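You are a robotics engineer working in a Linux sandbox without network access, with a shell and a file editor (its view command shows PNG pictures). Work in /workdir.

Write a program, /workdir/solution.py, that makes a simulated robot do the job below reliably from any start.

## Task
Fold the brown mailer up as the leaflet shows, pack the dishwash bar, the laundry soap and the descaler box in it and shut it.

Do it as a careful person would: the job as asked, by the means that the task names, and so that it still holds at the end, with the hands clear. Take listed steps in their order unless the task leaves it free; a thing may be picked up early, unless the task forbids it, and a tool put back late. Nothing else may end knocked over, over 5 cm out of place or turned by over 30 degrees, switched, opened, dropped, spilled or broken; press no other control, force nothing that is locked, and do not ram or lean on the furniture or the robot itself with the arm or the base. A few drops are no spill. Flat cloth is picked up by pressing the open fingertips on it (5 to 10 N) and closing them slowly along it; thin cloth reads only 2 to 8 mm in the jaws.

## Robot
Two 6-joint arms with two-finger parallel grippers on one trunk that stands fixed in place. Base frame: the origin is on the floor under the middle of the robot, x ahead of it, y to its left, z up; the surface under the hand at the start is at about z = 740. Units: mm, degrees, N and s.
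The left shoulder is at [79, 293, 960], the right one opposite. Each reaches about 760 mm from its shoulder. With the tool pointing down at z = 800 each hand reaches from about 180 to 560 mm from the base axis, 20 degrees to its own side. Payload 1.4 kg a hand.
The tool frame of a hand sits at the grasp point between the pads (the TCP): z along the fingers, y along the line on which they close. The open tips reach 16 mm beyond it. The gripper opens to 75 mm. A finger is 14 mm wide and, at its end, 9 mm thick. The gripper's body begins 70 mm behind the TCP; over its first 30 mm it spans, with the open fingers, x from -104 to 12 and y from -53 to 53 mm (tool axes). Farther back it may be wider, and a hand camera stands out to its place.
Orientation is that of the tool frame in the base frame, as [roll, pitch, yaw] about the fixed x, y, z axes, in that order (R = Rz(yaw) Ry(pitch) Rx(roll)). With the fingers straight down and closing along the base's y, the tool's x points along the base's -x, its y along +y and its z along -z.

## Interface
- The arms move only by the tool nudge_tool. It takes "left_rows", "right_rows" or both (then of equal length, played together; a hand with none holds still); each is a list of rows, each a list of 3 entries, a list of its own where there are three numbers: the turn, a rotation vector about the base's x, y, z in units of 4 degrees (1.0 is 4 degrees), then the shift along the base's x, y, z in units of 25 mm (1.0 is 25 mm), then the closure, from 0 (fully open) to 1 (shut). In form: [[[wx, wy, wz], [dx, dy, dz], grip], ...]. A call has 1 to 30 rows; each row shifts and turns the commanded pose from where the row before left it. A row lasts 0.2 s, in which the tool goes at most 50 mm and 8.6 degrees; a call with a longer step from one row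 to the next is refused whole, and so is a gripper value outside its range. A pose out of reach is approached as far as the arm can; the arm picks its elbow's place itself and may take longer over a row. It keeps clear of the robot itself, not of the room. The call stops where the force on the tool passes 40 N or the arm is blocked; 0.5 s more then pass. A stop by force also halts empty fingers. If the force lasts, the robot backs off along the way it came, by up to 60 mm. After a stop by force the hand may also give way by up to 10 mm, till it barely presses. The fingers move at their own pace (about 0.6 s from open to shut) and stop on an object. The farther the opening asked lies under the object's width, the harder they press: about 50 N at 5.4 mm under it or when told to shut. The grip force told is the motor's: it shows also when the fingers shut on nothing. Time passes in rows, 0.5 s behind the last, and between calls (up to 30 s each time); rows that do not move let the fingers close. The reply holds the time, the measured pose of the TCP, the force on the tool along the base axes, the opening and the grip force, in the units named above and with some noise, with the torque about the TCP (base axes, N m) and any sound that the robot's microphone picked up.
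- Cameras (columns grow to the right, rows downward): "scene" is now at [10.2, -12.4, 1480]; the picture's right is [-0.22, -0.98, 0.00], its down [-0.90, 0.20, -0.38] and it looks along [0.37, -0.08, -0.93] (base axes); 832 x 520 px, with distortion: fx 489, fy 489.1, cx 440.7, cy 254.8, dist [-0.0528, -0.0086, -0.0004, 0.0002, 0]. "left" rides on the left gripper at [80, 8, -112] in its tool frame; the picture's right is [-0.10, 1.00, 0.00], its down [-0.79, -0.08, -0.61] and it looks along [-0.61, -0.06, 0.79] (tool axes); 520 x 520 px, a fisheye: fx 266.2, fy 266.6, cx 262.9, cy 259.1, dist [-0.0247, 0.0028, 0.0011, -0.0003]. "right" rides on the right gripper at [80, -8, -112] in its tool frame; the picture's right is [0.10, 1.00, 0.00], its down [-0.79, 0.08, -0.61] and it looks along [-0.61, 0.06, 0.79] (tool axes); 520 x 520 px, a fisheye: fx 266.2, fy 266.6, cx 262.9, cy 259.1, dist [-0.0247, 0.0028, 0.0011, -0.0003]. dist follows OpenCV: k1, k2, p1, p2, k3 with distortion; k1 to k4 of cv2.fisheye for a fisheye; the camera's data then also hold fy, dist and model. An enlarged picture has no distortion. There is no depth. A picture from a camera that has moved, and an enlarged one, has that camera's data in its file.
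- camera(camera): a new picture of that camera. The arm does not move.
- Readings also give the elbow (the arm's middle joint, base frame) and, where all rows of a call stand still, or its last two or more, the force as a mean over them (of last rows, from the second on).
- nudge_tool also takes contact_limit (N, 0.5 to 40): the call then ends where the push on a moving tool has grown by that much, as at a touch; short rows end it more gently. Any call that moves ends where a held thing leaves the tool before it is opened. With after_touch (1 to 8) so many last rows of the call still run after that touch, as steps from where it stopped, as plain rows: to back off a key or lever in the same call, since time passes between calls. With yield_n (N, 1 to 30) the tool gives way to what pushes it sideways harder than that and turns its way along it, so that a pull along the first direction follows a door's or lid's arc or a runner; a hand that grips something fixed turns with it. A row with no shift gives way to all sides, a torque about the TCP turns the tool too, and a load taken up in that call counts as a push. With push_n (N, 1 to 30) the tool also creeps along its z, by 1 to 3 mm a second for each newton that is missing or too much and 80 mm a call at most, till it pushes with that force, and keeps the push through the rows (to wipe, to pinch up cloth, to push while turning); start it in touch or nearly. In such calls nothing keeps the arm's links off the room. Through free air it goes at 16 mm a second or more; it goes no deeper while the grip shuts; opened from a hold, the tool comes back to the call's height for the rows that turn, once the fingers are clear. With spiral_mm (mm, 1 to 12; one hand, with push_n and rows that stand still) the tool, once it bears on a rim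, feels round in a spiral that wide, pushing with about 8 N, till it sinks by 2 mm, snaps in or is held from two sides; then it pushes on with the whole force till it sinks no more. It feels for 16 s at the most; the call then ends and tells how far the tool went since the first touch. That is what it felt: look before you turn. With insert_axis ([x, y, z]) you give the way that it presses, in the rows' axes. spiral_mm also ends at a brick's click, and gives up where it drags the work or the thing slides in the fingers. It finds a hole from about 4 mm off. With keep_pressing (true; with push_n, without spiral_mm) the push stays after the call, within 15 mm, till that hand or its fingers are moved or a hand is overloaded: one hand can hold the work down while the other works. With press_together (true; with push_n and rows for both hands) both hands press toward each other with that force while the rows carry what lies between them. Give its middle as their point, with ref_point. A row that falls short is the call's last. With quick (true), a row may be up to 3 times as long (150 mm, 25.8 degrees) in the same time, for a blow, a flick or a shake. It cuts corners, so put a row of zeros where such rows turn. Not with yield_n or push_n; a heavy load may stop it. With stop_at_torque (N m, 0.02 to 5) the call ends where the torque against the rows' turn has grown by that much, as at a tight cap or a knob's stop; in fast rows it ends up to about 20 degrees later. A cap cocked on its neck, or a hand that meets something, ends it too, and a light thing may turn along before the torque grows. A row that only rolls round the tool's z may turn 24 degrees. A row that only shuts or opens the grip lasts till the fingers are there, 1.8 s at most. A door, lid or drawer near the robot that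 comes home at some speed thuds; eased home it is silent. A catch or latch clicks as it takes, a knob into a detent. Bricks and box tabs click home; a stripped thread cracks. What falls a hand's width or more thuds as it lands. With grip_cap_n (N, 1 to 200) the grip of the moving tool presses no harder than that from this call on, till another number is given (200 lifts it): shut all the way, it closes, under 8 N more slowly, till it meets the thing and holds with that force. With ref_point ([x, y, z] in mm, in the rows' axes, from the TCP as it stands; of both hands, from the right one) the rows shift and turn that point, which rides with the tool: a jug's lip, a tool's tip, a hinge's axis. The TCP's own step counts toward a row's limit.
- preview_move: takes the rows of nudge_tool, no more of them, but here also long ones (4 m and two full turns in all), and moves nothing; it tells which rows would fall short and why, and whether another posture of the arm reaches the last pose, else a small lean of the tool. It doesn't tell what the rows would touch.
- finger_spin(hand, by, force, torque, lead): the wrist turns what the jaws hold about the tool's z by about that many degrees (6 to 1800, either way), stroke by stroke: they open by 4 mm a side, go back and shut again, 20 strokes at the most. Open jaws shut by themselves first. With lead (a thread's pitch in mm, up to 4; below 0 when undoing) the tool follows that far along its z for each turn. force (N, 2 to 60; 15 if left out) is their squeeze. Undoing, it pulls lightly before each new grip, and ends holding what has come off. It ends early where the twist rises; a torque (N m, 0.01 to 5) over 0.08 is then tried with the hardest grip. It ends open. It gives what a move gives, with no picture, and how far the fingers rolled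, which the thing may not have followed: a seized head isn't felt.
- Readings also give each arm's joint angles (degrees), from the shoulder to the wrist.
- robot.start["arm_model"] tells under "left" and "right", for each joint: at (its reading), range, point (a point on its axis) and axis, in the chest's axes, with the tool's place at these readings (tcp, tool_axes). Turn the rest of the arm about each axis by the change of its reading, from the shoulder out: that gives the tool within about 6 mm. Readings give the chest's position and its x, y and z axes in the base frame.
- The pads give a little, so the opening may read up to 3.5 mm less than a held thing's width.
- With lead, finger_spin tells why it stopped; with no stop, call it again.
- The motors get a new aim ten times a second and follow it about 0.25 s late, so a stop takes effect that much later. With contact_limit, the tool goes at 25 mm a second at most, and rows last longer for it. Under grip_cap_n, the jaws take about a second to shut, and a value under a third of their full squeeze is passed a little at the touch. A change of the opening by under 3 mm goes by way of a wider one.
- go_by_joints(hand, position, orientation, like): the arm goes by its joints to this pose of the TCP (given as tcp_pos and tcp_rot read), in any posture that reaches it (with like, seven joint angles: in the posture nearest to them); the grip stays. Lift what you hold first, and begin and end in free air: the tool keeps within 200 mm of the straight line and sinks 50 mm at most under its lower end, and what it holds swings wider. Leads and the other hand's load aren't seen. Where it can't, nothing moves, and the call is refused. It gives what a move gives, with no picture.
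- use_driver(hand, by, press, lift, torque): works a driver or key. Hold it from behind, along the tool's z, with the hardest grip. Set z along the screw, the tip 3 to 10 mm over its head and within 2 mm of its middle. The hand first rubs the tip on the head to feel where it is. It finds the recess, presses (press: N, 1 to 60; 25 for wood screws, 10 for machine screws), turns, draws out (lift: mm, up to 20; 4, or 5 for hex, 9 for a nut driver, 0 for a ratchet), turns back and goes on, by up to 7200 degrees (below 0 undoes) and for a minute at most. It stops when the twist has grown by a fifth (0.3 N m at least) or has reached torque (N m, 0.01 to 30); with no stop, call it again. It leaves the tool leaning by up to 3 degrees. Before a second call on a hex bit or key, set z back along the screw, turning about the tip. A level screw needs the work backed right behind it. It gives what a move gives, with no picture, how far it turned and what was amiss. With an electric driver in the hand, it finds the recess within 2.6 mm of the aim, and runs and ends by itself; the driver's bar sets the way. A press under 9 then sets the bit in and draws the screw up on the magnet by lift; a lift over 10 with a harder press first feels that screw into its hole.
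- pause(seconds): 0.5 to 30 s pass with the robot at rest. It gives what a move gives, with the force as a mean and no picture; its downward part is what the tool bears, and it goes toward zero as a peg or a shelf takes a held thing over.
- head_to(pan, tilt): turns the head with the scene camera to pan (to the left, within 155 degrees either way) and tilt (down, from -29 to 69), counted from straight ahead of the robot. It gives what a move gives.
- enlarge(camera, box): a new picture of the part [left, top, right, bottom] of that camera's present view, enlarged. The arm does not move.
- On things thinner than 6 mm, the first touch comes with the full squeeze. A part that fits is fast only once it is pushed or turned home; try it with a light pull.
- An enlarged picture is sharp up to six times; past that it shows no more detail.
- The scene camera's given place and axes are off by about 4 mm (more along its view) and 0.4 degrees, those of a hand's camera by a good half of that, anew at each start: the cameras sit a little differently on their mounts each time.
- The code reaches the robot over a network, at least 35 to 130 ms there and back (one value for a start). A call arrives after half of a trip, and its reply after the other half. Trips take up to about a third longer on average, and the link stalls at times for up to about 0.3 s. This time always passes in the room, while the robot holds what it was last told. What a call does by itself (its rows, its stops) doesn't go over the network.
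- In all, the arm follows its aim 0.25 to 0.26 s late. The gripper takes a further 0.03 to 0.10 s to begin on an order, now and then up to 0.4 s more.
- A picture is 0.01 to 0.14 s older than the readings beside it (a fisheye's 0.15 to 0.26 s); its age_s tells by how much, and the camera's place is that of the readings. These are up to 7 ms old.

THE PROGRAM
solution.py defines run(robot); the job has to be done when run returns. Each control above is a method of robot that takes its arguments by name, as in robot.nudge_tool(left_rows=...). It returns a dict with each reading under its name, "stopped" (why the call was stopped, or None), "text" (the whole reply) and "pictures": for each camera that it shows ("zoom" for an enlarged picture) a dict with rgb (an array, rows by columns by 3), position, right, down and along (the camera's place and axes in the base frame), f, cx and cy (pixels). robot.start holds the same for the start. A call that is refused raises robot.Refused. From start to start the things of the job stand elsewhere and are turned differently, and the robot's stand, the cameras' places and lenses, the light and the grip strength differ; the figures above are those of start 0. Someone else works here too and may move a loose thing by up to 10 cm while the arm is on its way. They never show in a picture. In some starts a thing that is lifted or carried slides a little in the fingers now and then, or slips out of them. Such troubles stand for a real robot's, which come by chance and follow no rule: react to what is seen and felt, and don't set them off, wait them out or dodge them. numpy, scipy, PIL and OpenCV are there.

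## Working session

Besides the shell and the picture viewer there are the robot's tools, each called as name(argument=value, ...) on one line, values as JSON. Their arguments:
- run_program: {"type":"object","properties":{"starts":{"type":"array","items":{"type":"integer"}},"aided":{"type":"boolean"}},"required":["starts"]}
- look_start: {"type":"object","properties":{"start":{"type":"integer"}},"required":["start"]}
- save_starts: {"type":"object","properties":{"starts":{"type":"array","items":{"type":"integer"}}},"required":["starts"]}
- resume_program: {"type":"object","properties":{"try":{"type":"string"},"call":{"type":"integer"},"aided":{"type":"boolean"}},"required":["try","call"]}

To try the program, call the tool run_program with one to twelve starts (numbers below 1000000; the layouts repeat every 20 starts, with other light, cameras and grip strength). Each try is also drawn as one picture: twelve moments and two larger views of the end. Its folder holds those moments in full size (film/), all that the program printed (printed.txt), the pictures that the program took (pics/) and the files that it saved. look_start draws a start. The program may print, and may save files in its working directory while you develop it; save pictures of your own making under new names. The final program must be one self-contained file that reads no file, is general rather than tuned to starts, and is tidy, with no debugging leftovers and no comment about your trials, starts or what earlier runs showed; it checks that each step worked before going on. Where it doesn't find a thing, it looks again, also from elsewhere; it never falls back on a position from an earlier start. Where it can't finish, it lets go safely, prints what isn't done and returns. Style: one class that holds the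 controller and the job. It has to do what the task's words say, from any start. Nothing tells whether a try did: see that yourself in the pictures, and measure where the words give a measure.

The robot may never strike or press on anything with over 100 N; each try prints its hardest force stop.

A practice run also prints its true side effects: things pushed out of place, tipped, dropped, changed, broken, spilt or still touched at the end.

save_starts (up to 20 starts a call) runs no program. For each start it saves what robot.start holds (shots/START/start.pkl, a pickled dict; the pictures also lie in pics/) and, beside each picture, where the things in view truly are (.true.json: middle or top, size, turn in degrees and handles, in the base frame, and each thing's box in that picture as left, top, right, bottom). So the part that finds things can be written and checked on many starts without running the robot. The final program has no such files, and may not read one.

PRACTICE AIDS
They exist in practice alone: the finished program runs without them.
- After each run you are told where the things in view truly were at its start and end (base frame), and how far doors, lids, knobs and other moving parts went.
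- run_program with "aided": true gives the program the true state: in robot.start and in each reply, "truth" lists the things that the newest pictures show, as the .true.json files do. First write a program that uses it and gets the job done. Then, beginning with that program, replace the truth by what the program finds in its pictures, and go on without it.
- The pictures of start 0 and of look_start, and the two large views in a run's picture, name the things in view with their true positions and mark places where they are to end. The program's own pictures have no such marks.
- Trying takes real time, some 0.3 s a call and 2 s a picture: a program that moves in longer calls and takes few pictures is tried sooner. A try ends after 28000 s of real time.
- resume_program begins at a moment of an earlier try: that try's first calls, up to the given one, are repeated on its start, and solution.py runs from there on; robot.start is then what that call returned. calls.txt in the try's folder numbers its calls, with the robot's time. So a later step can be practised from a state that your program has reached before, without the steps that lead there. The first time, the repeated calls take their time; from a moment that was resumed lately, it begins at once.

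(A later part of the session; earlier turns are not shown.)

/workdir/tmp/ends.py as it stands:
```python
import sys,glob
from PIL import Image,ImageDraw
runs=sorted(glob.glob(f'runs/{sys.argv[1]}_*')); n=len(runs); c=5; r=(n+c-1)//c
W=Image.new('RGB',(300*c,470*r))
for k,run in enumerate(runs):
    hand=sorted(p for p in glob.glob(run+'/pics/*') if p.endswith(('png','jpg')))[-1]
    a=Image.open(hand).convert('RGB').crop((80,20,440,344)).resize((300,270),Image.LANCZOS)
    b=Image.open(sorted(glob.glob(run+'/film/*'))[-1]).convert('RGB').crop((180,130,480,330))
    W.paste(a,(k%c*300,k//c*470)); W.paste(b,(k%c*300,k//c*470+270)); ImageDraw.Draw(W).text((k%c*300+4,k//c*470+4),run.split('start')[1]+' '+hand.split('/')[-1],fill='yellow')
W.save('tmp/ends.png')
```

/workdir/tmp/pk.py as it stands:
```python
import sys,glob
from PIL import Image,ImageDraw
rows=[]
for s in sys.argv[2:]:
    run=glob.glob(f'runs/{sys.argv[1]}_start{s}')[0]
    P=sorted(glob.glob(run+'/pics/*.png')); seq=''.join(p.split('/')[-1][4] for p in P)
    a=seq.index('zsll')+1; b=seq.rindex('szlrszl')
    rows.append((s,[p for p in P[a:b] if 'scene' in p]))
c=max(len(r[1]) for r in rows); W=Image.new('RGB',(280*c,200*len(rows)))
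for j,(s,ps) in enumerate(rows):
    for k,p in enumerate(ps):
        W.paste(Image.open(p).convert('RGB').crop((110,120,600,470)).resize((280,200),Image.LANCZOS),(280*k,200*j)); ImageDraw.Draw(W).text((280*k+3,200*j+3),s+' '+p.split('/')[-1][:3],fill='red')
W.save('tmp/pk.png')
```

View /workdir/tmp/pk.png

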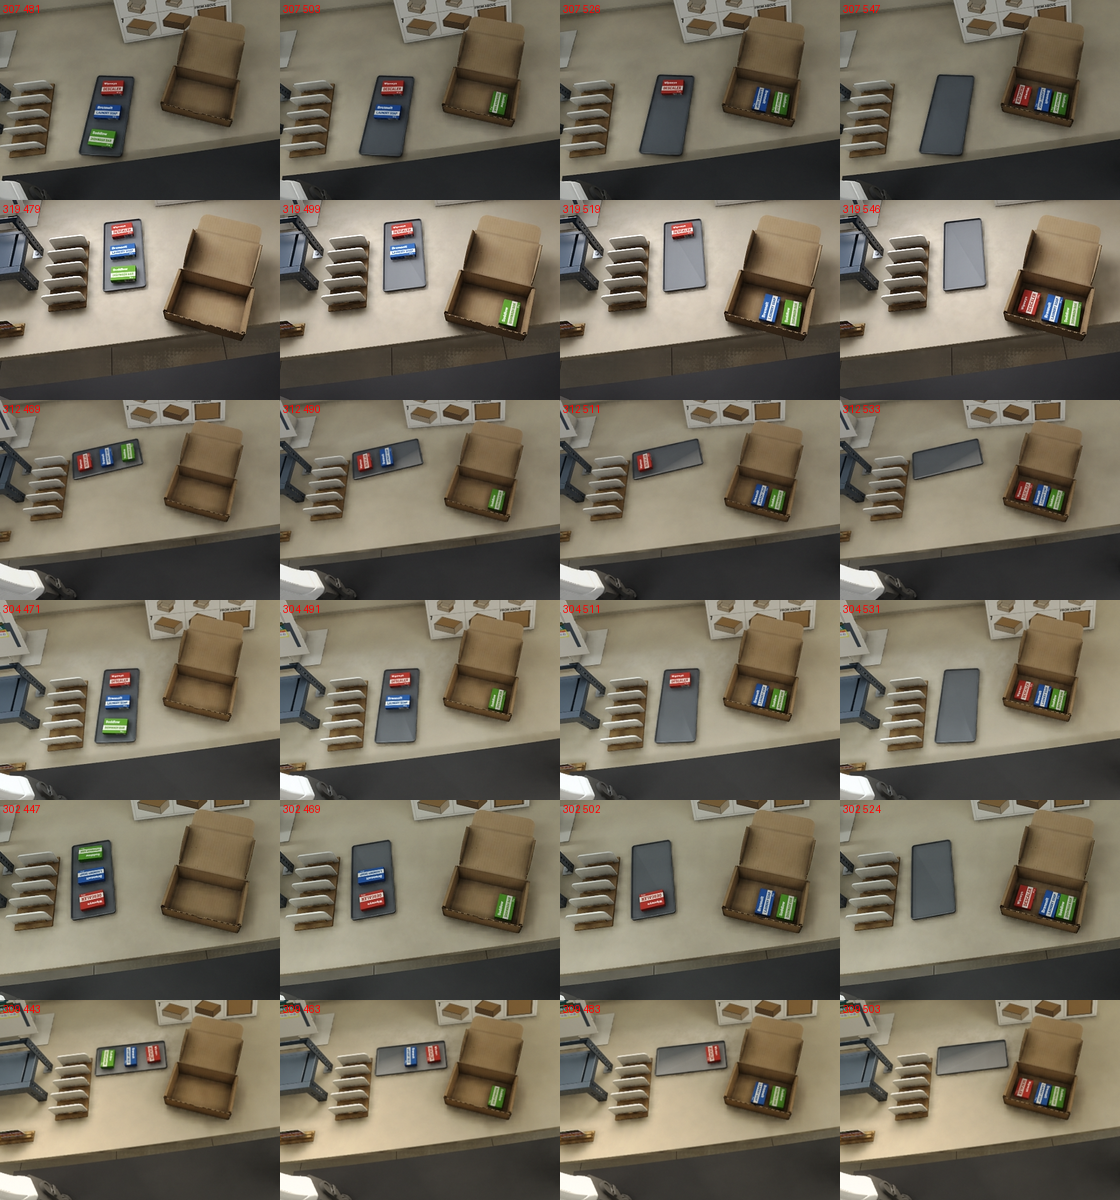

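run_program(starts=[300,303,306,308,310,313,314,315,316,318], aided=false)

```text
start 300: the program ran to its end; ended at 883 s after 555 calls; force stops 1, the hardest at 40 N; side effects: none; picture: runs/140_start300/film.png
truly, at the start (base frame, mm): brown mailer middle [272.0, -117.0, 741.0], turned -77.0 degrees; dishwash bar middle [530.0, 202.0, 752.0], turned 95.0 degrees; brown mailer inside top [276.0, -116.0, 743.0], turned -77.0 degrees; laundry soap middle [446.0, 190.0, 752.0], turned 98.0 degrees; descaler box middle [362.0, 177.0, 752.0], turned 102.0 degrees; shelf divider middle [310.0, 347.0, 775.0], turned 0.0 degrees; shelf divider middle [360.0, 347.0, 775.0], turned 0.0 degrees; shelf divider middle [260.0, 347.0, 775.0], turned 0.0 degrees; shelf divider middle [410.0, 347.0, 775.0], turned 0.0 degrees; picking tray middle [446.0, 190.0, 745.0], turned 98.0 degrees; divider holder middle [360.0, 347.0, 750.0], turned -90.0 degrees; shelf divider middle [460.0, 347.0, 775.0], turned 0.0 degrees; brown mailer left outer wall middle [240.0, 20.0, 741.0], turned to 0.0 degrees (shut 90.0, open 0.0); brown mailer back wall middle [368.0, -94.0, 741.0], turned to -0.0 degrees (shut 90.0, open 0.0); brown mailer front wall middle [177.0, -139.0, 741.0], turned to 0.0 degrees (shut 90.0, open 0.0); brown mailer left inner wall middle [224.0, 87.0, 741.0], turned to 0.0 degrees (shut 90.0, open 0.0)
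truly, at the end (base frame, mm): brown mailer middle [339.0, -92.0, 741.0], turned -110.0 degrees; dishwash bar middle [315.0, -145.0, 751.0], turned -19.0 degrees; brown mailer inside top [343.0, -94.0, 743.0], turned -110.0 degrees; laundry soap middle [333.0, -100.0, 751.0], turned 159.0 degrees; descaler box middle [356.0, -34.0, 751.0], turned 161.0 degrees; bath cleaner card middle [196.0, 524.0, 778.0], turned -90.0 degrees; shelf divider middle [260.0, 347.0, 775.0], turned 0.0 degrees; shelf divider middle [310.0, 347.0, 775.0], turned 0.0 degrees; shelf divider middle [360.0, 347.0, 775.0], turned 0.0 degrees; shelf divider middle [410.0, 347.0, 775.0], turned 0.0 degrees; divider holder middle [360.0, 347.0, 750.0], turned -90.0 degrees; shelf divider middle [460.0, 347.0, 775.0], turned 0.0 degrees; card holder middle [195.0, 692.0, 750.0], turned -90.0 degrees; brown mailer right wall top middle [304.0, -192.0, 804.0], turned to 91.2 degrees (shut 90.0, open 0.0); brown mailer right outer wall middle [303.0, -195.0, 773.0], turned to 89.5 degrees (shut 90.0, open 0.0); brown mailer right inner wall middle [305.0, -188.0, 773.0], turned to 88.1 degrees (shut 90.0, open 0.0)
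truly, parts that move: brown mailer left outer wall turns from 90 (shut) to 0 (open) degrees: 0 at the start, 0 to 90.4 on the way, 89.6 at the end; brown mailer back wall turns from 90 (shut) to 0 (open) degrees: -0 at the start, -0.1 to 145.1 on the way, 87.3 at the end; brown mailer front wall turns from 90 (shut) to 0 (open) degrees: 0 at the start, 0 to 148.4 on the way, 87.4 at the end; brown mailer left inner wall turns from 90 (shut) to 0 (open) degrees: 0 at the start, 0 to 111.4 on the way, 87.1 at the end; brown mailer right inner wall turns from 90 (shut) to 0 (open) degrees: 0 at the start, -0.1 to 112.1 on the way, 88.1 at the end; brown mailer right wall top turns from 90 (shut) to 0 (open) degrees: 0 at the start, -0.1 to 99.3 on the way, 91.2 at the end; brown mailer right back ear turns from 90 (shut) to 0 (open) degrees: 0 at the start, -19.6 to 157.7 on the way, 89.6 at the end; brown mailer right outer wall turns from 90 (shut) to 0 (open) degrees: 0 at the start, 0 to 90.5 on the way, 89.5 at the end
The mailer is folded, packed and shut.

start 303: the program ran to its end; ended at 820 s after 546 calls; force stops 0; side effects: none; picture: runs/140_start303/film.png
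truly, at the start (base frame, mm): brown mailer middle [286.0, -107.0, 741.0], turned -83.0 degrees; dishwash bar middle [458.0, 279.0, 752.0], turned 86.0 degrees; brown mailer inside top [290.0, -107.0, 743.0], turned -83.0 degrees; laundry soap middle [373.0, 280.0, 752.0], turned 89.0 degrees; descaler box middle [288.0, 281.0, 752.0], turned 93.0 degrees; picking tray middle [373.0, 280.0, 745.0], turned 89.0 degrees; brown mailer left outer wall middle [270.0, 32.0, 741.0], turned to 0.0 degrees (shut 90.0, open 0.0); brown mailer left wall top middle [266.0, 66.0, 741.0], turned to 0.0 degrees (shut 90.0, open 0.0); brown mailer front wall middle [189.0, -119.0, 741.0], turned to 0.0 degrees (shut 90.0, open 0.0); brown mailer left front ear middle [175.0, 16.0, 741.0], turned to -0.0 degrees (shut 90.0, open 0.0); brown mailer back wall middle [384.0, -96.0, 741.0], turned to -0.0 degrees (shut 90.0, open 0.0); brown mailer left back ear middle [367.0, 38.0, 741.0], turned to 0.0 degrees (shut 90.0, open 0.0); shelf divider middle [360.0, 447.0, 775.0], turned 0.0 degrees; shelf divider middle [410.0, 447.0, 775.0], turned 0.0 degrees; brown mailer left inner wall middle [263.0, 100.0, 741.0], turned to 0.0 degrees (shut 90.0, open 0.0); shelf divider middle [310.0, 447.0, 775.0], turned 0.0 degrees
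truly, at the end (base frame, mm): brown mailer middle [332.0, -80.0, 741.0], turned -110.0 degrees; dishwash bar middle [307.0, -136.0, 751.0], turned -19.0 degrees; brown mailer inside top [335.0, -82.0, 743.0], turned -110.0 degrees; laundry soap middle [329.0, -90.0, 751.0], turned -18.0 degrees; descaler box middle [351.0, -23.0, 751.0], turned -21.0 degrees; shelf divider middle [260.0, 447.0, 775.0], turned 0.0 degrees; shelf divider middle [310.0, 447.0, 775.0], turned 0.0 degrees; shelf divider middle [360.0, 447.0, 775.0], turned 0.0 degrees; shelf divider middle [410.0, 447.0, 775.0], turned 0.0 degrees; divider holder middle [360.0, 447.0, 750.0], turned -90.0 degrees; shelf divider middle [460.0, 447.0, 775.0], turned 0.0 degrees; picking tray middle [373.0, 280.0, 745.0], turned 89.0 degrees; brown mailer right wall top middle [295.0, -179.0, 804.0], turned to 91.0 degrees (shut 90.0, open 0.0); brown mailer right outer wall middle [294.0, -182.0, 773.0], turned to 89.5 degrees (shut 90.0, open 0.0); brown mailer right inner wall middle [296.0, -175.0, 773.0], turned to 88.3 degrees (shut 90.0, open 0.0); brown mailer right lid wing middle [302.0, -171.0, 779.0], turned to 93.9 degrees (shut 90.0, open 0.0)
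truly, parts that move: brown mailer left outer wall turns from 90 (shut) to 0 (open) degrees: 0 at the start, 0 to 90.5 on the way, 89.6 at the end; brown mailer left wall top turns from 90 (shut) to 0 (open) degrees: 0 at the start, 0 to 99.3 on the way, 92.5 at the end; brown mailer front wall turns from 90 (shut) to 0 (open) degrees: 0 at the start, 0 to 145.4 on the way, 88.2 at the end; brown mailer left front ear turns from 90 (shut) to 0 (open) degrees: -0 at the start, -24.8 to 153.2 on the way, 89.6 at the end; brown mailer back wall turns from 90 (shut) to 0 (open) degrees: -0 at the start, -0.1 to 144.9 on the way, 86.7 at the end; brown mailer left back ear turns from 90 (shut) to 0 (open) degrees: 0 at the start, -19.7 to 159.2 on the way, 89.6 at the end; brown mailer left inner wall turns from 90 (shut) to 0 (open) degrees: 0 at the start, 0 to 111.2 on the way, 86.8 at the end; brown mailer right inner wall turns from 90 (shut) to 0 (open) degrees: 0 at the start, -0.1 to 112.1 on the way, 88.3 at the end
The mailer is folded, packed and shut.

start 306: the program ran to its end; ended at 831 s after 567 calls; force stops 0; side effects: none; picture: runs/140_start306/film.png
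truly, at the start (base frame, mm): brown mailer middle [282.0, -136.0, 741.0], turned -116.0 degrees; dishwash bar middle [269.0, 276.0, 752.0], turned -108.0 degrees; brown mailer inside top [286.0, -137.0, 743.0], turned -116.0 degrees; laundry soap middle [352.0, 254.0, 752.0], turned -105.0 degrees; descaler box middle [434.0, 232.0, 752.0], turned -101.0 degrees; brown mailer front wall middle [194.0, -93.0, 741.0], turned to 0.0 degrees (shut 90.0, open 0.0); brown mailer left front ear middle [253.0, 28.0, 741.0], turned to -0.0 degrees (shut 90.0, open 0.0); picking tray middle [352.0, 254.0, 745.0], turned -105.0 degrees; brown mailer left outer wall middle [343.0, -9.0, 741.0], turned to 0.0 degrees (shut 90.0, open 0.0); brown mailer left wall top middle [358.0, 22.0, 741.0], turned to 0.0 degrees (shut 90.0, open 0.0); brown mailer back wall middle [370.0, -178.0, 741.0], turned to -0.0 degrees (shut 90.0, open 0.0); brown mailer left inner wall middle [373.0, 53.0, 741.0], turned to 0.0 degrees (shut 90.0, open 0.0); brown mailer left back ear middle [428.0, -56.0, 741.0], turned to 0.0 degrees (shut 90.0, open 0.0); shelf divider middle [310.0, 447.0, 775.0], turned 0.0 degrees; shelf divider middle [260.0, 447.0, 775.0], turned 0.0 degrees; shelf divider middle [360.0, 447.0, 775.0], turned 0.0 degrees
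truly, at the end (base frame, mm): brown mailer middle [315.0, -84.0, 741.0], turned -110.0 degrees; dishwash bar middle [288.0, -140.0, 751.0], turned 161.0 degrees; brown mailer inside top [318.0, -85.0, 743.0], turned -110.0 degrees; laundry soap middle [306.0, -90.0, 751.0], turned 159.0 degrees; descaler box middle [331.0, -25.0, 751.0], turned 160.0 degrees; shelf divider middle [260.0, 447.0, 775.0], turned 0.0 degrees; shelf divider middle [310.0, 447.0, 775.0], turned 0.0 degrees; shelf divider middle [360.0, 447.0, 775.0], turned 0.0 degrees; shelf divider middle [410.0, 447.0, 775.0], turned 0.0 degrees; divider holder middle [360.0, 447.0, 750.0], turned -90.0 degrees; shelf divider middle [460.0, 447.0, 775.0], turned 0.0 degrees; picking tray middle [352.0, 254.0, 745.0], turned -105.0 degrees; brown mailer right wall top middle [278.0, -183.0, 804.0], turned to 90.6 degrees (shut 90.0, open 0.0); brown mailer right outer wall middle [277.0, -186.0, 773.0], turned to 89.5 degrees (shut 90.0, open 0.0); brown mailer right lid wing middle [287.0, -177.0, 778.0], turned to 89.9 degrees (shut 90.0, open 0.0); brown mailer right inner wall middle [280.0, -179.0, 773.0], turned to 88.8 degrees (shut 90.0, open 0.0)
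truly, parts that move: brown mailer front wall turns from 90 (shut) to 0 (open) degrees: 0 at the start, 0 to 146.1 on the way, 86.5 at the end; brown mailer left front ear turns from 90 (shut) to 0 (open) degrees: -0 at the start, -26.9 to 157.2 on the way, 89.6 at the end; brown mailer left outer wall turns from 90 (shut) to 0 (open) degrees: 0 at the start, 0 to 90.4 on the way, 89.5 at the end; brown mailer left wall top turns from 90 (shut) to 0 (open) degrees: 0 at the start, 0 to 99.5 on the way, 92.4 at the end; brown mailer back wall turns from 90 (shut) to 0 (open) degrees: -0 at the start, -0.1 to 145.4 on the way, 85.4 at the end; brown mailer left inner wall turns from 90 (shut) to 0 (open) degrees: 0 at the start, 0 to 111 on the way, 86.9 at the end; brown mailer left back ear turns from 90 (shut) to 0 (open) degrees: 0 at the start, -20.7 to 155.6 on the way, 89.5 at the end; brown mailer right inner wall turns from 90 (shut) to 0 (open) degrees: 0 at the start, 0 to 112.7 on the way, 88.8 at the end
The mailer is folded, packed and shut.

start 308: the program ran to its end; ended at 839 s after 567 calls; force stops 1, the hardest at 40 N; side effects: none; picture: runs/140_start308/film.png
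truly, at the start (base frame, mm): brown mailer middle [235.0, -159.0, 741.0], turned -92.0 degrees; dishwash bar middle [427.0, 243.0, 752.0], turned 70.0 degrees; brown mailer inside top [239.0, -159.0, 743.0], turned -92.0 degrees; laundry soap middle [345.0, 267.0, 752.0], turned 74.0 degrees; descaler box middle [263.0, 291.0, 752.0], turned 77.0 degrees; picking tray middle [345.0, 267.0, 745.0], turned 74.0 degrees; brown mailer back wall middle [333.0, -163.0, 741.0], turned to -0.0 degrees (shut 90.0, open 0.0); brown mailer left back ear middle [337.0, -28.0, 741.0], turned to 0.0 degrees (shut 90.0, open 0.0); brown mailer left outer wall middle [241.0, -19.0, 741.0], turned to 0.0 degrees (shut 90.0, open 0.0); brown mailer left lid wing middle [436.0, -47.0, 741.0], turned to 0.0 degrees (shut 90.0, open 0.0); brown mailer lid middle [430.0, -167.0, 741.0], turned to -0.0 degrees (shut 90.0, open 0.0); brown mailer left wall top middle [242.0, 16.0, 741.0], turned to 0.0 degrees (shut 90.0, open 0.0); brown mailer left inner wall middle [244.0, 50.0, 741.0], turned to 0.0 degrees (shut 90.0, open 0.0); shelf divider middle [310.0, 447.0, 775.0], turned 0.0 degrees; shelf divider middle [360.0, 447.0, 775.0], turned 0.0 degrees; shelf divider middle [260.0, 447.0, 775.0], turned 0.0 degrees
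truly, at the end (base frame, mm): brown mailer middle [327.0, -103.0, 741.0], turned -109.0 degrees; dishwash bar middle [303.0, -158.0, 751.0], turned -19.0 degrees; brown mailer inside top [331.0, -104.0, 743.0], turned -109.0 degrees; laundry soap middle [323.0, -113.0, 751.0], turned -17.0 degrees; descaler box middle [345.0, -47.0, 751.0], turned -18.0 degrees; shelf divider middle [260.0, 447.0, 775.0], turned 0.0 degrees; shelf divider middle [310.0, 447.0, 775.0], turned 0.0 degrees; shelf divider middle [360.0, 447.0, 775.0], turned 0.0 degrees; shelf divider middle [410.0, 447.0, 775.0], turned 0.0 degrees; divider holder middle [360.0, 447.0, 750.0], turned -90.0 degrees; shelf divider middle [460.0, 447.0, 775.0], turned 0.0 degrees; picking tray middle [349.0, 266.0, 745.0], turned 74.0 degrees; brown mailer right wall top middle [292.0, -203.0, 805.0], turned to 89.9 degrees (shut 90.0, open 0.0); brown mailer right outer wall middle [291.0, -206.0, 773.0], turned to 89.5 degrees (shut 90.0, open 0.0); brown mailer right inner wall middle [294.0, -199.0, 773.0], turned to 89.5 degrees (shut 90.0, open 0.0); brown mailer right lid wing middle [302.0, -196.0, 778.0], turned to 93.4 degrees (shut 90.0, open 0.0)
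truly, parts that move: brown mailer back wall turns from 90 (shut) to 0 (open) degrees: -0 at the start, -0.1 to 147.5 on the way, 85 at the end; brown mailer left back ear turns from 90 (shut) to 0 (open) degrees: 0 at the start, -26 to 158.4 on the way, 89.5 at the end; brown mailer left outer wall turns from 90 (shut) to 0 (open) degrees: 0 at the start, 0 to 90.4 on the way, 89.6 at the end; brown mailer left lid wing turns from 90 (shut) to 0 (open) degrees: 0 at the start, 0 to 172 on the way, 91.2 at the end; brown mailer lid turns from 90 (shut) to 0 (open) degrees: -0 at the start, -124 to 97.1 on the way, 97 at the end; brown mailer left wall top turns from 90 (shut) to 0 (open) degrees: 0 at the start, 0 to 99.4 on the way, 92.4 at the end; brown mailer left inner wall turns from 90 (shut) to 0 (open) degrees: 0 at the start, 0 to 111.1 on the way, 86.9 at the end; brown mailer right inner wall turns from 90 (shut) to 0 (open) degrees: 0 at the start, -0.1 to 111.5 on the way, 89.5 at the end
The mailer is folded, packed and shut.

start 310: the program ran to its end; ended at 831 s after 545 calls; force stops 0; side effects: none; picture: runs/140_start310/film.png
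truly, at the start (base frame, mm): brown mailer middle [306.0, -153.0, 741.0], turned -72.0 degrees; dishwash bar middle [605.0, 286.0, 752.0], turned 83.0 degrees; brown mailer inside top [310.0, -152.0, 743.0], turned -72.0 degrees; laundry soap middle [520.0, 291.0, 752.0], turned 87.0 degrees; descaler box middle [435.0, 296.0, 752.0], turned 90.0 degrees; bath cleaner card middle [246.0, 624.0, 778.0], turned -90.0 degrees; shelf divider middle [310.0, 447.0, 775.0], turned 0.0 degrees; brown mailer left outer wall middle [264.0, -20.0, 741.0], turned to 0.0 degrees (shut 90.0, open 0.0); shelf divider middle [360.0, 447.0, 775.0], turned 0.0 degrees; brown mailer left wall top middle [253.0, 13.0, 741.0], turned to 0.0 degrees (shut 90.0, open 0.0); brown mailer left front ear middle [173.0, -54.0, 741.0], turned to -0.0 degrees (shut 90.0, open 0.0); brown mailer left back ear middle [358.0, 4.0, 741.0], turned to 0.0 degrees (shut 90.0, open 0.0); brown mailer left inner wall middle [243.0, 46.0, 741.0], turned to 0.0 degrees (shut 90.0, open 0.0); shelf divider middle [410.0, 447.0, 775.0], turned 0.0 degrees; brown mailer front wall middle [213.0, -183.0, 741.0], turned to 0.0 degrees (shut 90.0, open 0.0); floor wash card middle [246.0, 736.0, 778.0], turned -90.0 degrees
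truly, at the end (base frame, mm): brown mailer middle [356.0, -92.0, 741.0], turned -112.0 degrees; dishwash bar middle [334.0, -144.0, 751.0], turned -21.0 degrees; brown mailer inside top [360.0, -94.0, 743.0], turned -112.0 degrees; laundry soap middle [355.0, -91.0, 751.0], turned -21.0 degrees; descaler box middle [376.0, -34.0, 751.0], turned -22.0 degrees; shelf divider middle [310.0, 447.0, 775.0], turned 0.0 degrees; shelf divider middle [360.0, 447.0, 775.0], turned 0.0 degrees; shelf divider middle [410.0, 447.0, 775.0], turned 0.0 degrees; bath cleaner card middle [246.0, 624.0, 778.0], turned -90.0 degrees; divider holder middle [410.0, 447.0, 750.0], turned -90.0 degrees; shelf divider middle [460.0, 447.0, 775.0], turned 0.0 degrees; shelf divider middle [510.0, 447.0, 775.0], turned 0.0 degrees; brown mailer right wall top middle [316.0, -190.0, 804.0], turned to 91.8 degrees (shut 90.0, open 0.0); brown mailer right outer wall middle [315.0, -193.0, 773.0], turned to 89.5 degrees (shut 90.0, open 0.0); brown mailer right inner wall middle [318.0, -186.0, 773.0], turned to 87.5 degrees (shut 90.0, open 0.0); brown mailer right lid wing middle [323.0, -182.0, 779.0], turned to 93.4 degrees (shut 90.0, open 0.0)
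truly, parts that move: brown mailer left outer wall turns from 90 (shut) to 0 (open) degrees: 0 at the start, 0 to 90.4 on the way, 89.5 at the end; brown mailer left wall top turns from 90 (shut) to 0 (open) degrees: 0 at the start, 0 to 99.3 on the way, 92.5 at the end; brown mailer left front ear turns from 90 (shut) to 0 (open) degrees: -0 at the start, -27 to 161.9 on the way, 89.6 at the end; brown mailer left back ear turns from 90 (shut) to 0 (open) degrees: 0 at the start, -25.2 to 157.3 on the way, 89.6 at the end; brown mailer left inner wall turns from 90 (shut) to 0 (open) degrees: 0 at the start, 0 to 112.1 on the way, 86.9 at the end; brown mailer front wall turns from 90 (shut) to 0 (open) degrees: 0 at the start, 0 to 146.2 on the way, 86 at the end; brown mailer right inner wall turns from 90 (shut) to 0 (open) degrees: 0 at the start, -0.1 to 109.1 on the way, 87.5 at the end; brown mailer right front ear turns from 90 (shut) to 0 (open) degrees: -0 at the start, -27 to 154.7 on the way, 89.5 at the end
The mailer is folded, packed and shut.

start 313: the program ran to its end; ended at 899 s after 570 calls; force stops 0; side effects: none; picture: runs/140_start313/film.png
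truly, at the start (base frame, mm): brown mailer middle [332.0, -107.0, 741.0], turned -83.0 degrees; dishwash bar middle [513.0, 208.0, 752.0], turned 72.0 degrees; brown mailer inside top [336.0, -106.0, 743.0], turned -83.0 degrees; laundry soap middle [431.0, 230.0, 752.0], turned 75.0 degrees; descaler box middle [349.0, 252.0, 752.0], turned 78.0 degrees; brown mailer front wall middle [235.0, -118.0, 741.0], turned to 0.0 degrees (shut 90.0, open 0.0); brown mailer left front ear middle [220.0, 16.0, 741.0], turned to -0.0 degrees (shut 90.0, open 0.0); brown mailer left outer wall middle [315.0, 32.0, 741.0], turned to 0.0 degrees (shut 90.0, open 0.0); brown mailer left inner wall middle [307.0, 101.0, 741.0], turned to 0.0 degrees (shut 90.0, open 0.0); brown mailer left wall top middle [311.0, 67.0, 741.0], turned to 0.0 degrees (shut 90.0, open 0.0); brown mailer back wall middle [430.0, -95.0, 741.0], turned to -0.0 degrees (shut 90.0, open 0.0); brown mailer left back ear middle [412.0, 39.0, 741.0], turned to 0.0 degrees (shut 90.0, open 0.0); picking tray middle [431.0, 230.0, 745.0], turned 75.0 degrees; brown mailer right front ear middle [252.0, -252.0, 741.0], turned to -0.0 degrees (shut 90.0, open 0.0); brown mailer right outer wall middle [349.0, -246.0, 741.0], turned to 0.0 degrees (shut 90.0, open 0.0); shelf divider middle [310.0, 397.0, 775.0], turned 0.0 degrees
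truly, at the end (base frame, mm): brown mailer middle [360.0, -100.0, 741.0], turned -116.0 degrees; dishwash bar middle [336.0, -151.0, 751.0], turned -24.0 degrees; brown mailer inside top [364.0, -101.0, 743.0], turned -116.0 degrees; laundry soap middle [355.0, -104.0, 751.0], turned -25.0 degrees; descaler box middle [386.0, -45.0, 751.0], turned -25.0 degrees; shelf divider middle [310.0, 397.0, 775.0], turned 0.0 degrees; shelf divider middle [360.0, 397.0, 775.0], turned 0.0 degrees; bath cleaner card middle [246.0, 574.0, 778.0], turned -90.0 degrees; shelf divider middle [410.0, 397.0, 775.0], turned 0.0 degrees; divider holder middle [410.0, 397.0, 750.0], turned -90.0 degrees; shelf divider middle [460.0, 397.0, 775.0], turned 0.0 degrees; shelf divider middle [510.0, 397.0, 775.0], turned 0.0 degrees; brown mailer right wall top middle [315.0, -195.0, 804.0], turned to 91.7 degrees (shut 90.0, open 0.0); brown mailer right outer wall middle [314.0, -198.0, 773.0], turned to 89.5 degrees (shut 90.0, open 0.0); brown mailer right lid wing middle [324.0, -190.0, 778.0], turned to 90.8 degrees (shut 90.0, open 0.0); brown mailer right inner wall middle [317.0, -191.0, 773.0], turned to 87.6 degrees (shut 90.0, open 0.0)
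truly, parts that move: brown mailer front wall turns from 90 (shut) to 0 (open) degrees: 0 at the start, 0 to 147.1 on the way, 87.6 at the end; brown mailer left front ear turns from 90 (shut) to 0 (open) degrees: -0 at the start, -27.9 to 156.1 on the way, 89.6 at the end; brown mailer left outer wall turns from 90 (shut) to 0 (open) degrees: 0 at the start, -0.6 to 90.5 on the way, 89.6 at the end; brown mailer left inner wall turns from 90 (shut) to 0 (open) degrees: 0 at the start, 0 to 111.8 on the way, 85.9 at the end; brown mailer left wall top turns from 90 (shut) to 0 (open) degrees: 0 at the start, 0 to 99.4 on the way, 93.5 at the end; brown mailer back wall turns from 90 (shut) to 0 (open) degrees: -0 at the start, -0.1 to 145.2 on the way, 85.2 at the end; brown mailer left back ear turns from 90 (shut) to 0 (open) degrees: 0 at the start, -20.1 to 157.4 on the way, 89.6 at the end; brown mailer right front ear turns from 90 (shut) to 0 (open) degrees: -0 at the start, -27.9 to 154.6 on the way, 89.6 at the end
The mailer is folded, packed and shut.

start 314: the program ran to its end; ended at 850 s after 546 calls; force stops 0; side effects: none; picture: runs/140_start314/film.png
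truly, at the start (base frame, mm): brown mailer middle [324.0, -141.0, 741.0], turned -85.0 degrees; dishwash bar middle [511.0, 231.0, 752.0], turned 101.0 degrees; brown mailer inside top [328.0, -141.0, 743.0], turned -85.0 degrees; laundry soap middle [428.0, 210.0, 752.0], turned 104.0 degrees; descaler box middle [346.0, 189.0, 752.0], turned 107.0 degrees; bath cleaner card middle [246.0, 574.0, 778.0], turned -90.0 degrees; floor wash card middle [246.0, 686.0, 778.0], turned -90.0 degrees; shelf divider middle [310.0, 397.0, 775.0], turned 0.0 degrees; shelf divider middle [360.0, 397.0, 775.0], turned 0.0 degrees; shelf divider middle [410.0, 397.0, 775.0], turned 0.0 degrees; divider holder middle [410.0, 397.0, 750.0], turned -90.0 degrees; shelf divider middle [460.0, 397.0, 775.0], turned 0.0 degrees; card holder middle [245.0, 742.0, 750.0], turned -90.0 degrees; brown mailer front wall middle [227.0, -150.0, 741.0], turned to 0.0 degrees (shut 90.0, open 0.0); brown mailer left front ear middle [216.0, -15.0, 741.0], turned to -0.0 degrees (shut 90.0, open 0.0); brown mailer left outer wall middle [312.0, -2.0, 741.0], turned to 0.0 degrees (shut 90.0, open 0.0)
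truly, at the end (base frame, mm): brown mailer middle [335.0, -90.0, 741.0], turned -115.0 degrees; dishwash bar middle [306.0, -145.0, 751.0], turned -25.0 degrees; brown mailer inside top [339.0, -91.0, 743.0], turned -115.0 degrees; laundry soap middle [330.0, -100.0, 751.0], turned 155.0 degrees; descaler box middle [361.0, -37.0, 751.0], turned 156.0 degrees; bath cleaner card middle [246.0, 574.0, 778.0], turned -90.0 degrees; shelf divider middle [310.0, 397.0, 775.0], turned 0.0 degrees; shelf divider middle [360.0, 397.0, 775.0], turned 0.0 degrees; shelf divider middle [410.0, 397.0, 775.0], turned 0.0 degrees; divider holder middle [410.0, 397.0, 750.0], turned -90.0 degrees; floor wash card middle [246.0, 686.0, 778.0], turned -90.0 degrees; shelf divider middle [460.0, 397.0, 775.0], turned 0.0 degrees; shelf divider middle [510.0, 397.0, 775.0], turned 0.0 degrees; brown mailer right wall top middle [292.0, -185.0, 804.0], turned to 91.1 degrees (shut 90.0, open 0.0); card holder middle [245.0, 742.0, 750.0], turned -90.0 degrees; brown mailer right outer wall middle [290.0, -188.0, 773.0], turned to 89.5 degrees (shut 90.0, open 0.0)
truly, parts that move: brown mailer front wall turns from 90 (shut) to 0 (open) degrees: 0 at the start, 0 to 146.9 on the way, 84.7 at the end; brown mailer left front ear turns from 90 (shut) to 0 (open) degrees: -0 at the start, -27.9 to 154.3 on the way, 89.5 at the end; brown mailer left outer wall turns from 90 (shut) to 0 (open) degrees: 0 at the start, 0 to 90.5 on the way, 89.6 at the end; brown mailer right inner wall turns from 90 (shut) to 0 (open) degrees: 0 at the start, -0.1 to 111.7 on the way, 88.2 at the end; brown mailer right wall top turns from 90 (shut) to 0 (open) degrees: 0 at the start, -0.1 to 98.9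 on the way, 91.1 at the end; brown mailer right front ear turns from 90 (shut) to 0 (open) degrees: -0 at the start, -27.9 to 156 on the way, 89.5 at the end; brown mailer right outer wall turns from 90 (shut) to 0 (open) degrees: 0 at the start, 0 to 90.5 on the way, 89.5 at the end; brown mailer back wall turns from 90 (shut) to 0 (open) degrees: -0 at the start, -0.1 to 146.4 on the way, 85.6 at the end
The mailer is folded, packed and shut.

start 315: the program ran to its end; ended at 808 s after 536 calls; force stops 0; side effects: none; picture: runs/140_start315/film.png
truly, at the start (base frame, mm): brown mailer middle [320.0, -86.0, 741.0], turned -60.0 degrees; dishwash bar middle [274.0, 273.0, 752.0], turned -105.0 degrees; brown mailer inside top [323.0, -84.0, 743.0], turned -60.0 degrees; laundry soap middle [357.0, 256.0, 752.0], turned -102.0 degrees; descaler box middle [440.0, 239.0, 752.0], turned -98.0 degrees; picking tray middle [357.0, 256.0, 745.0], turned -102.0 degrees; brown mailer left outer wall middle [251.0, 36.0, 741.0], turned to 0.0 degrees (shut 90.0, open 0.0); brown mailer left wall top middle [234.0, 67.0, 741.0], turned to 0.0 degrees (shut 90.0, open 0.0); brown mailer left front ear middle [169.0, -16.0, 741.0], turned to -0.0 degrees (shut 90.0, open 0.0); brown mailer front wall middle [235.0, -134.0, 741.0], turned to 0.0 degrees (shut 90.0, open 0.0); shelf divider middle [360.0, 447.0, 775.0], turned 0.0 degrees; brown mailer left back ear middle [337.0, 79.0, 741.0], turned to 0.0 degrees (shut 90.0, open 0.0); shelf divider middle [410.0, 447.0, 775.0], turned 0.0 degrees; brown mailer back wall middle [405.0, -37.0, 741.0], turned to -0.0 degrees (shut 90.0, open 0.0); brown mailer left inner wall middle [217.0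, 96.0, 741.0], turned to 0.0 degrees (shut 90.0, open 0.0); shelf divider middle [310.0, 447.0, 775.0], turned 0.0 degrees
truly, at the end (base frame, mm): brown mailer middle [337.0, -83.0, 741.0], turned -110.0 degrees; dishwash bar middle [317.0, -138.0, 751.0], turned 162.0 degrees; brown mailer inside top [341.0, -84.0, 743.0], turned -110.0 degrees; laundry soap middle [334.0, -92.0, 751.0], turned 163.0 degrees; descaler box middle [358.0, -28.0, 751.0], turned 160.0 degrees; shelf divider middle [310.0, 447.0, 775.0], turned 0.0 degrees; shelf divider middle [360.0, 447.0, 775.0], turned 0.0 degrees; bath cleaner card middle [246.0, 624.0, 778.0], turned -90.0 degrees; shelf divider middle [410.0, 447.0, 775.0], turned 0.0 degrees; divider holder middle [410.0, 447.0, 750.0], turned -90.0 degrees; shelf divider middle [460.0, 447.0, 775.0], turned 0.0 degrees; shelf divider middle [510.0, 447.0, 775.0], turned 0.0 degrees; brown mailer right wall top middle [302.0, -182.0, 804.0], turned to 91.1 degrees (shut 90.0, open 0.0); picking tray middle [357.0, 256.0, 745.0], turned -101.0 degrees; brown mailer right outer wall middle [301.0, -185.0, 773.0], turned to 89.5 degrees (shut 90.0, open 0.0); brown mailer right inner wall middle [303.0, -178.0, 773.0], turned to 88.3 degrees (shut 90.0, open 0.0)
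truly, parts that move: brown mailer left outer wall turns from 90 (shut) to 0 (open) degrees: 0 at the start, 0 to 90.4 on the way, 89.5 at the end; brown mailer left wall top turns from 90 (shut) to 0 (open) degrees: 0 at the start, 0 to 99.7 on the way, 92.4 at the end; brown mailer left front ear turns from 90 (shut) to 0 (open) degrees: -0 at the start, -27.9 to 151.6 on the way, 89.6 at the end; brown mailer front wall turns from 90 (shut) to 0 (open) degrees: 0 at the start, 0 to 147 on the way, 87 at the end; brown mailer left back ear turns from 90 (shut) to 0 (open) degrees: 0 at the start, -21.2 to 154.5 on the way, 89.6 at the end; brown mailer back wall turns from 90 (shut) to 0 (open) degrees: -0 at the start, -0.1 to 145.6 on the way, 86.8 at the end; brown mailer left inner wall turns from 90 (shut) to 0 (open) degrees: 0 at the start, 0 to 111.4 on the way, 86.9 at the end; brown mailer right front ear turns from 90 (shut) to 0 (open) degrees: -0 at the start, -27.9 to 157 on the way, 89.6 at the end
The mailer is folded, packed and shut.

start 316: the program ran to its end; ended at 867 s after 562 calls; force stops 0; side effects: none; picture: runs/140_start316/film.png
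truly, at the start (base frame, mm): brown mailer middle [271.0, -28.0, 741.0], turned -122.0 degrees; dishwash bar middle [453.0, 269.0, 752.0], turned 83.0 degrees; brown mailer inside top [274.0, -30.0, 743.0], turned -122.0 degrees; laundry soap middle [368.0, 275.0, 752.0], turned 86.0 degrees; descaler box middle [283.0, 280.0, 752.0], turned 90.0 degrees; picking tray middle [368.0, 275.0, 745.0], turned 86.0 degrees; shelf divider middle [260.0, 447.0, 775.0], turned 0.0 degrees; shelf divider middle [310.0, 447.0, 775.0], turned 0.0 degrees; brown mailer front wall middle [188.0, 24.0, 741.0], turned to 0.0 degrees (shut 90.0, open 0.0); brown mailer back wall middle [354.0, -81.0, 741.0], turned to -0.0 degrees (shut 90.0, open 0.0); shelf divider middle [360.0, 447.0, 775.0], turned 0.0 degrees; brown mailer left front ear middle [260.0, 137.0, 741.0], turned to -0.0 degrees (shut 90.0, open 0.0); brown mailer left outer wall middle [345.0, 90.0, 741.0], turned to 0.0 degrees (shut 90.0, open 0.0); brown mailer left inner wall middle [382.0, 149.0, 741.0], turned to 0.0 degrees (shut 90.0, open 0.0); shelf divider middle [410.0, 447.0, 775.0], turned 0.0 degrees; brown mailer right outer wall middle [196.0, -147.0, 741.0], turned to 0.0 degrees (shut 90.0, open 0.0)
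truly, at the end (base frame, mm): brown mailer middle [329.0, -97.0, 741.0], turned -112.0 degrees; dishwash bar middle [308.0, -152.0, 751.0], turned -22.0 degrees; brown mailer inside top [333.0, -99.0, 743.0], turned -112.0 degrees; laundry soap middle [325.0, -102.0, 751.0], turned -21.0 degrees; descaler box middle [354.0, -41.0, 751.0], turned -21.0 degrees; shelf divider middle [260.0, 447.0, 775.0], turned 0.0 degrees; shelf divider middle [310.0, 447.0, 775.0], turned 0.0 degrees; shelf divider middle [360.0, 447.0, 775.0], turned 0.0 degrees; shelf divider middle [410.0, 447.0, 775.0], turned 0.0 degrees; divider holder middle [360.0, 447.0, 750.0], turned -90.0 degrees; shelf divider middle [460.0, 447.0, 775.0], turned 0.0 degrees; picking tray middle [368.0, 275.0, 745.0], turned 86.0 degrees; brown mailer right wall top middle [290.0, -195.0, 804.0], turned to 92.0 degrees (shut 90.0, open 0.0); brown mailer right outer wall middle [289.0, -198.0, 773.0], turned to 89.5 degrees (shut 90.0, open 0.0); brown mailer right lid wing middle [299.0, -188.0, 778.0], turned to 92.5 degrees (shut 90.0, open 0.0); brown mailer right inner wall middle [292.0, -191.0, 773.0], turned to 87.3 degrees (shut 90.0, open 0.0)
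truly, parts that move: brown mailer front wall turns from 90 (shut) to 0 (open) degrees: 0 at the start, 0 to 147.1 on the way, 87.1 at the end; brown mailer back wall turns from 90 (shut) to 0 (open) degrees: -0 at the start, -0.1 to 145.6 on the way, 85.8 at the end; brown mailer left front ear turns from 90 (shut) to 0 (open) degrees: -0 at the start, -28 to 157.5 on the way, 89.6 at the end; brown mailer left outer wall turns from 90 (shut) to 0 (open) degrees: 0 at the start, -0.6 to 90.4 on the way, 89.5 at the end; brown mailer left inner wall turns from 90 (shut) to 0 (open) degrees: 0 at the start, 0 to 111.3 on the way, 88.4 at the end; brown mailer right outer wall turns from 90 (shut) to 0 (open) degrees: 0 at the start, 0 to 90.4 on the way, 89.5 at the end; brown mailer right lid wing turns from 90 (shut) to 0 (open) degrees: 0 at the start, 0 to 172 on the way, 92.5 at the end; brown mailer right back ear turns from 90 (shut) to 0 (open) degrees: 0 at the start, -21.1 to 153.6 on the way, 89.5 at the end
The mailer is folded, packed and shut.

start 318: the program ran to its end; ended at 815 s after 549 calls; force stops 0; side effects: none; picture: runs/140_start318/film.png
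truly, at the start (base frame, mm): brown mailer middle [266.0, -117.0, 741.0], turned -72.0 degrees; dishwash bar middle [509.0, 225.0, 752.0], turned 76.0 degrees; brown mailer inside top [270.0, -115.0, 743.0], turned -72.0 degrees; laundry soap middle [426.0, 241.0, 752.0], turned 79.0 degrees; descaler box middle [342.0, 257.0, 752.0], turned 83.0 degrees; brown mailer back wall middle [360.0, -87.0, 741.0], turned to -0.0 degrees (shut 90.0, open 0.0); picking tray middle [426.0, 241.0, 745.0], turned 79.0 degrees; brown mailer left back ear middle [318.0, 41.0, 741.0], turned to 0.0 degrees (shut 90.0, open 0.0); brown mailer lid middle [452.0, -58.0, 741.0], turned to 0.0 degrees (shut 90.0, open 0.0); brown mailer right back ear middle [399.0, -216.0, 741.0], turned to 0.0 degrees (shut 90.0, open 0.0); brown mailer left outer wall middle [224.0, 17.0, 741.0], turned to 0.0 degrees (shut 90.0, open 0.0); brown mailer front wall middle [173.0, -146.0, 741.0], turned to 0.0 degrees (shut 90.0, open 0.0); brown mailer right outer wall middle [309.0, -250.0, 741.0], turned to 0.0 degrees (shut 90.0, open 0.0); shelf divider middle [360.0, 447.0, 775.0], turned 0.0 degrees; shelf divider middle [310.0, 447.0, 775.0], turned 0.0 degrees; shelf divider middle [410.0, 447.0, 775.0], turned 0.0 degrees
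truly, at the end (base frame, mm): brown mailer middle [321.0, -89.0, 741.0], turned -111.0 degrees; dishwash bar middle [295.0, -145.0, 751.0], turned -20.0 degrees; brown mailer inside top [325.0, -90.0, 743.0], turned -111.0 degrees; laundry soap middle [314.0, -99.0, 751.0], turned -20.0 degrees; descaler box middle [339.0, -34.0, 751.0], turned -21.0 degrees; shelf divider middle [260.0, 447.0, 775.0], turned 0.0 degrees; shelf divider middle [310.0, 447.0, 775.0], turned 0.0 degrees; shelf divider middle [360.0, 447.0, 775.0], turned 0.0 degrees; shelf divider middle [410.0, 447.0, 775.0], turned 0.0 degrees; divider holder middle [360.0, 447.0, 750.0], turned -90.0 degrees; shelf divider middle [460.0, 447.0, 775.0], turned 0.0 degrees; brown mailer right wall top middle [284.0, -187.0, 804.0], turned to 91.2 degrees (shut 90.0, open 0.0); brown mailer right outer wall middle [283.0, -191.0, 773.0], turned to 89.5 degrees (shut 90.0, open 0.0); brown mailer right inner wall middle [285.0, -184.0, 773.0], turned to 88.2 degrees (shut 90.0, open 0.0); brown mailer right lid wing middle [292.0, -180.0, 778.0], turned to 93.6 degrees (shut 90.0, open 0.0); brown mailer right front ear middle [248.0, -174.0, 773.0], turned to 89.6 degrees (shut 90.0, open 0.0)
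truly, parts that move: brown mailer back wall turns from 90 (shut) to 0 (open) degrees: -0 at the start, -0.1 to 145.4 on the way, 86.1 at the end; brown mailer left back ear turns from 90 (shut) to 0 (open) degrees: 0 at the start, -20.3 to 153.8 on the way, 89.6 at the end; brown mailer lid turns from 90 (shut) to 0 (open) degrees: 0 at the start, -124 to 95.9 on the way, 95.9 at the end; brown mailer right back ear turns from 90 (shut) to 0 (open) degrees: 0 at the start, -20.3 to 161.5 on the way, 89.5 at the end; brown mailer left outer wall turns from 90 (shut) to 0 (open) degrees: 0 at the start, 0 to 90.4 on the way, 89.5 at the end; brown mailer front wall turns from 90 (shut) to 0 (open) degrees: 0 at the start, 0 to 146.9 on the way, 87.1 at the end; brown mailer right outer wall turns from 90 (shut) to 0 (open) degrees: 0 at the start, 0 to 90.6 on the way, 89.5 at the end; brown mailer right inner wall turns from 90 (shut) to 0 (open) degrees: 0 at the start, -0.1 to 111.7 on the way, 88.2 at the end
The mailer is folded, packed and shut.
```

```bash
cd /workdir && python3 tmp/ends.py 140 && python3 tmp/pk.py 140 300 306 308 313 316 && cmp solution.py tmp/final_v4.py && echo same
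```

```text
same
```

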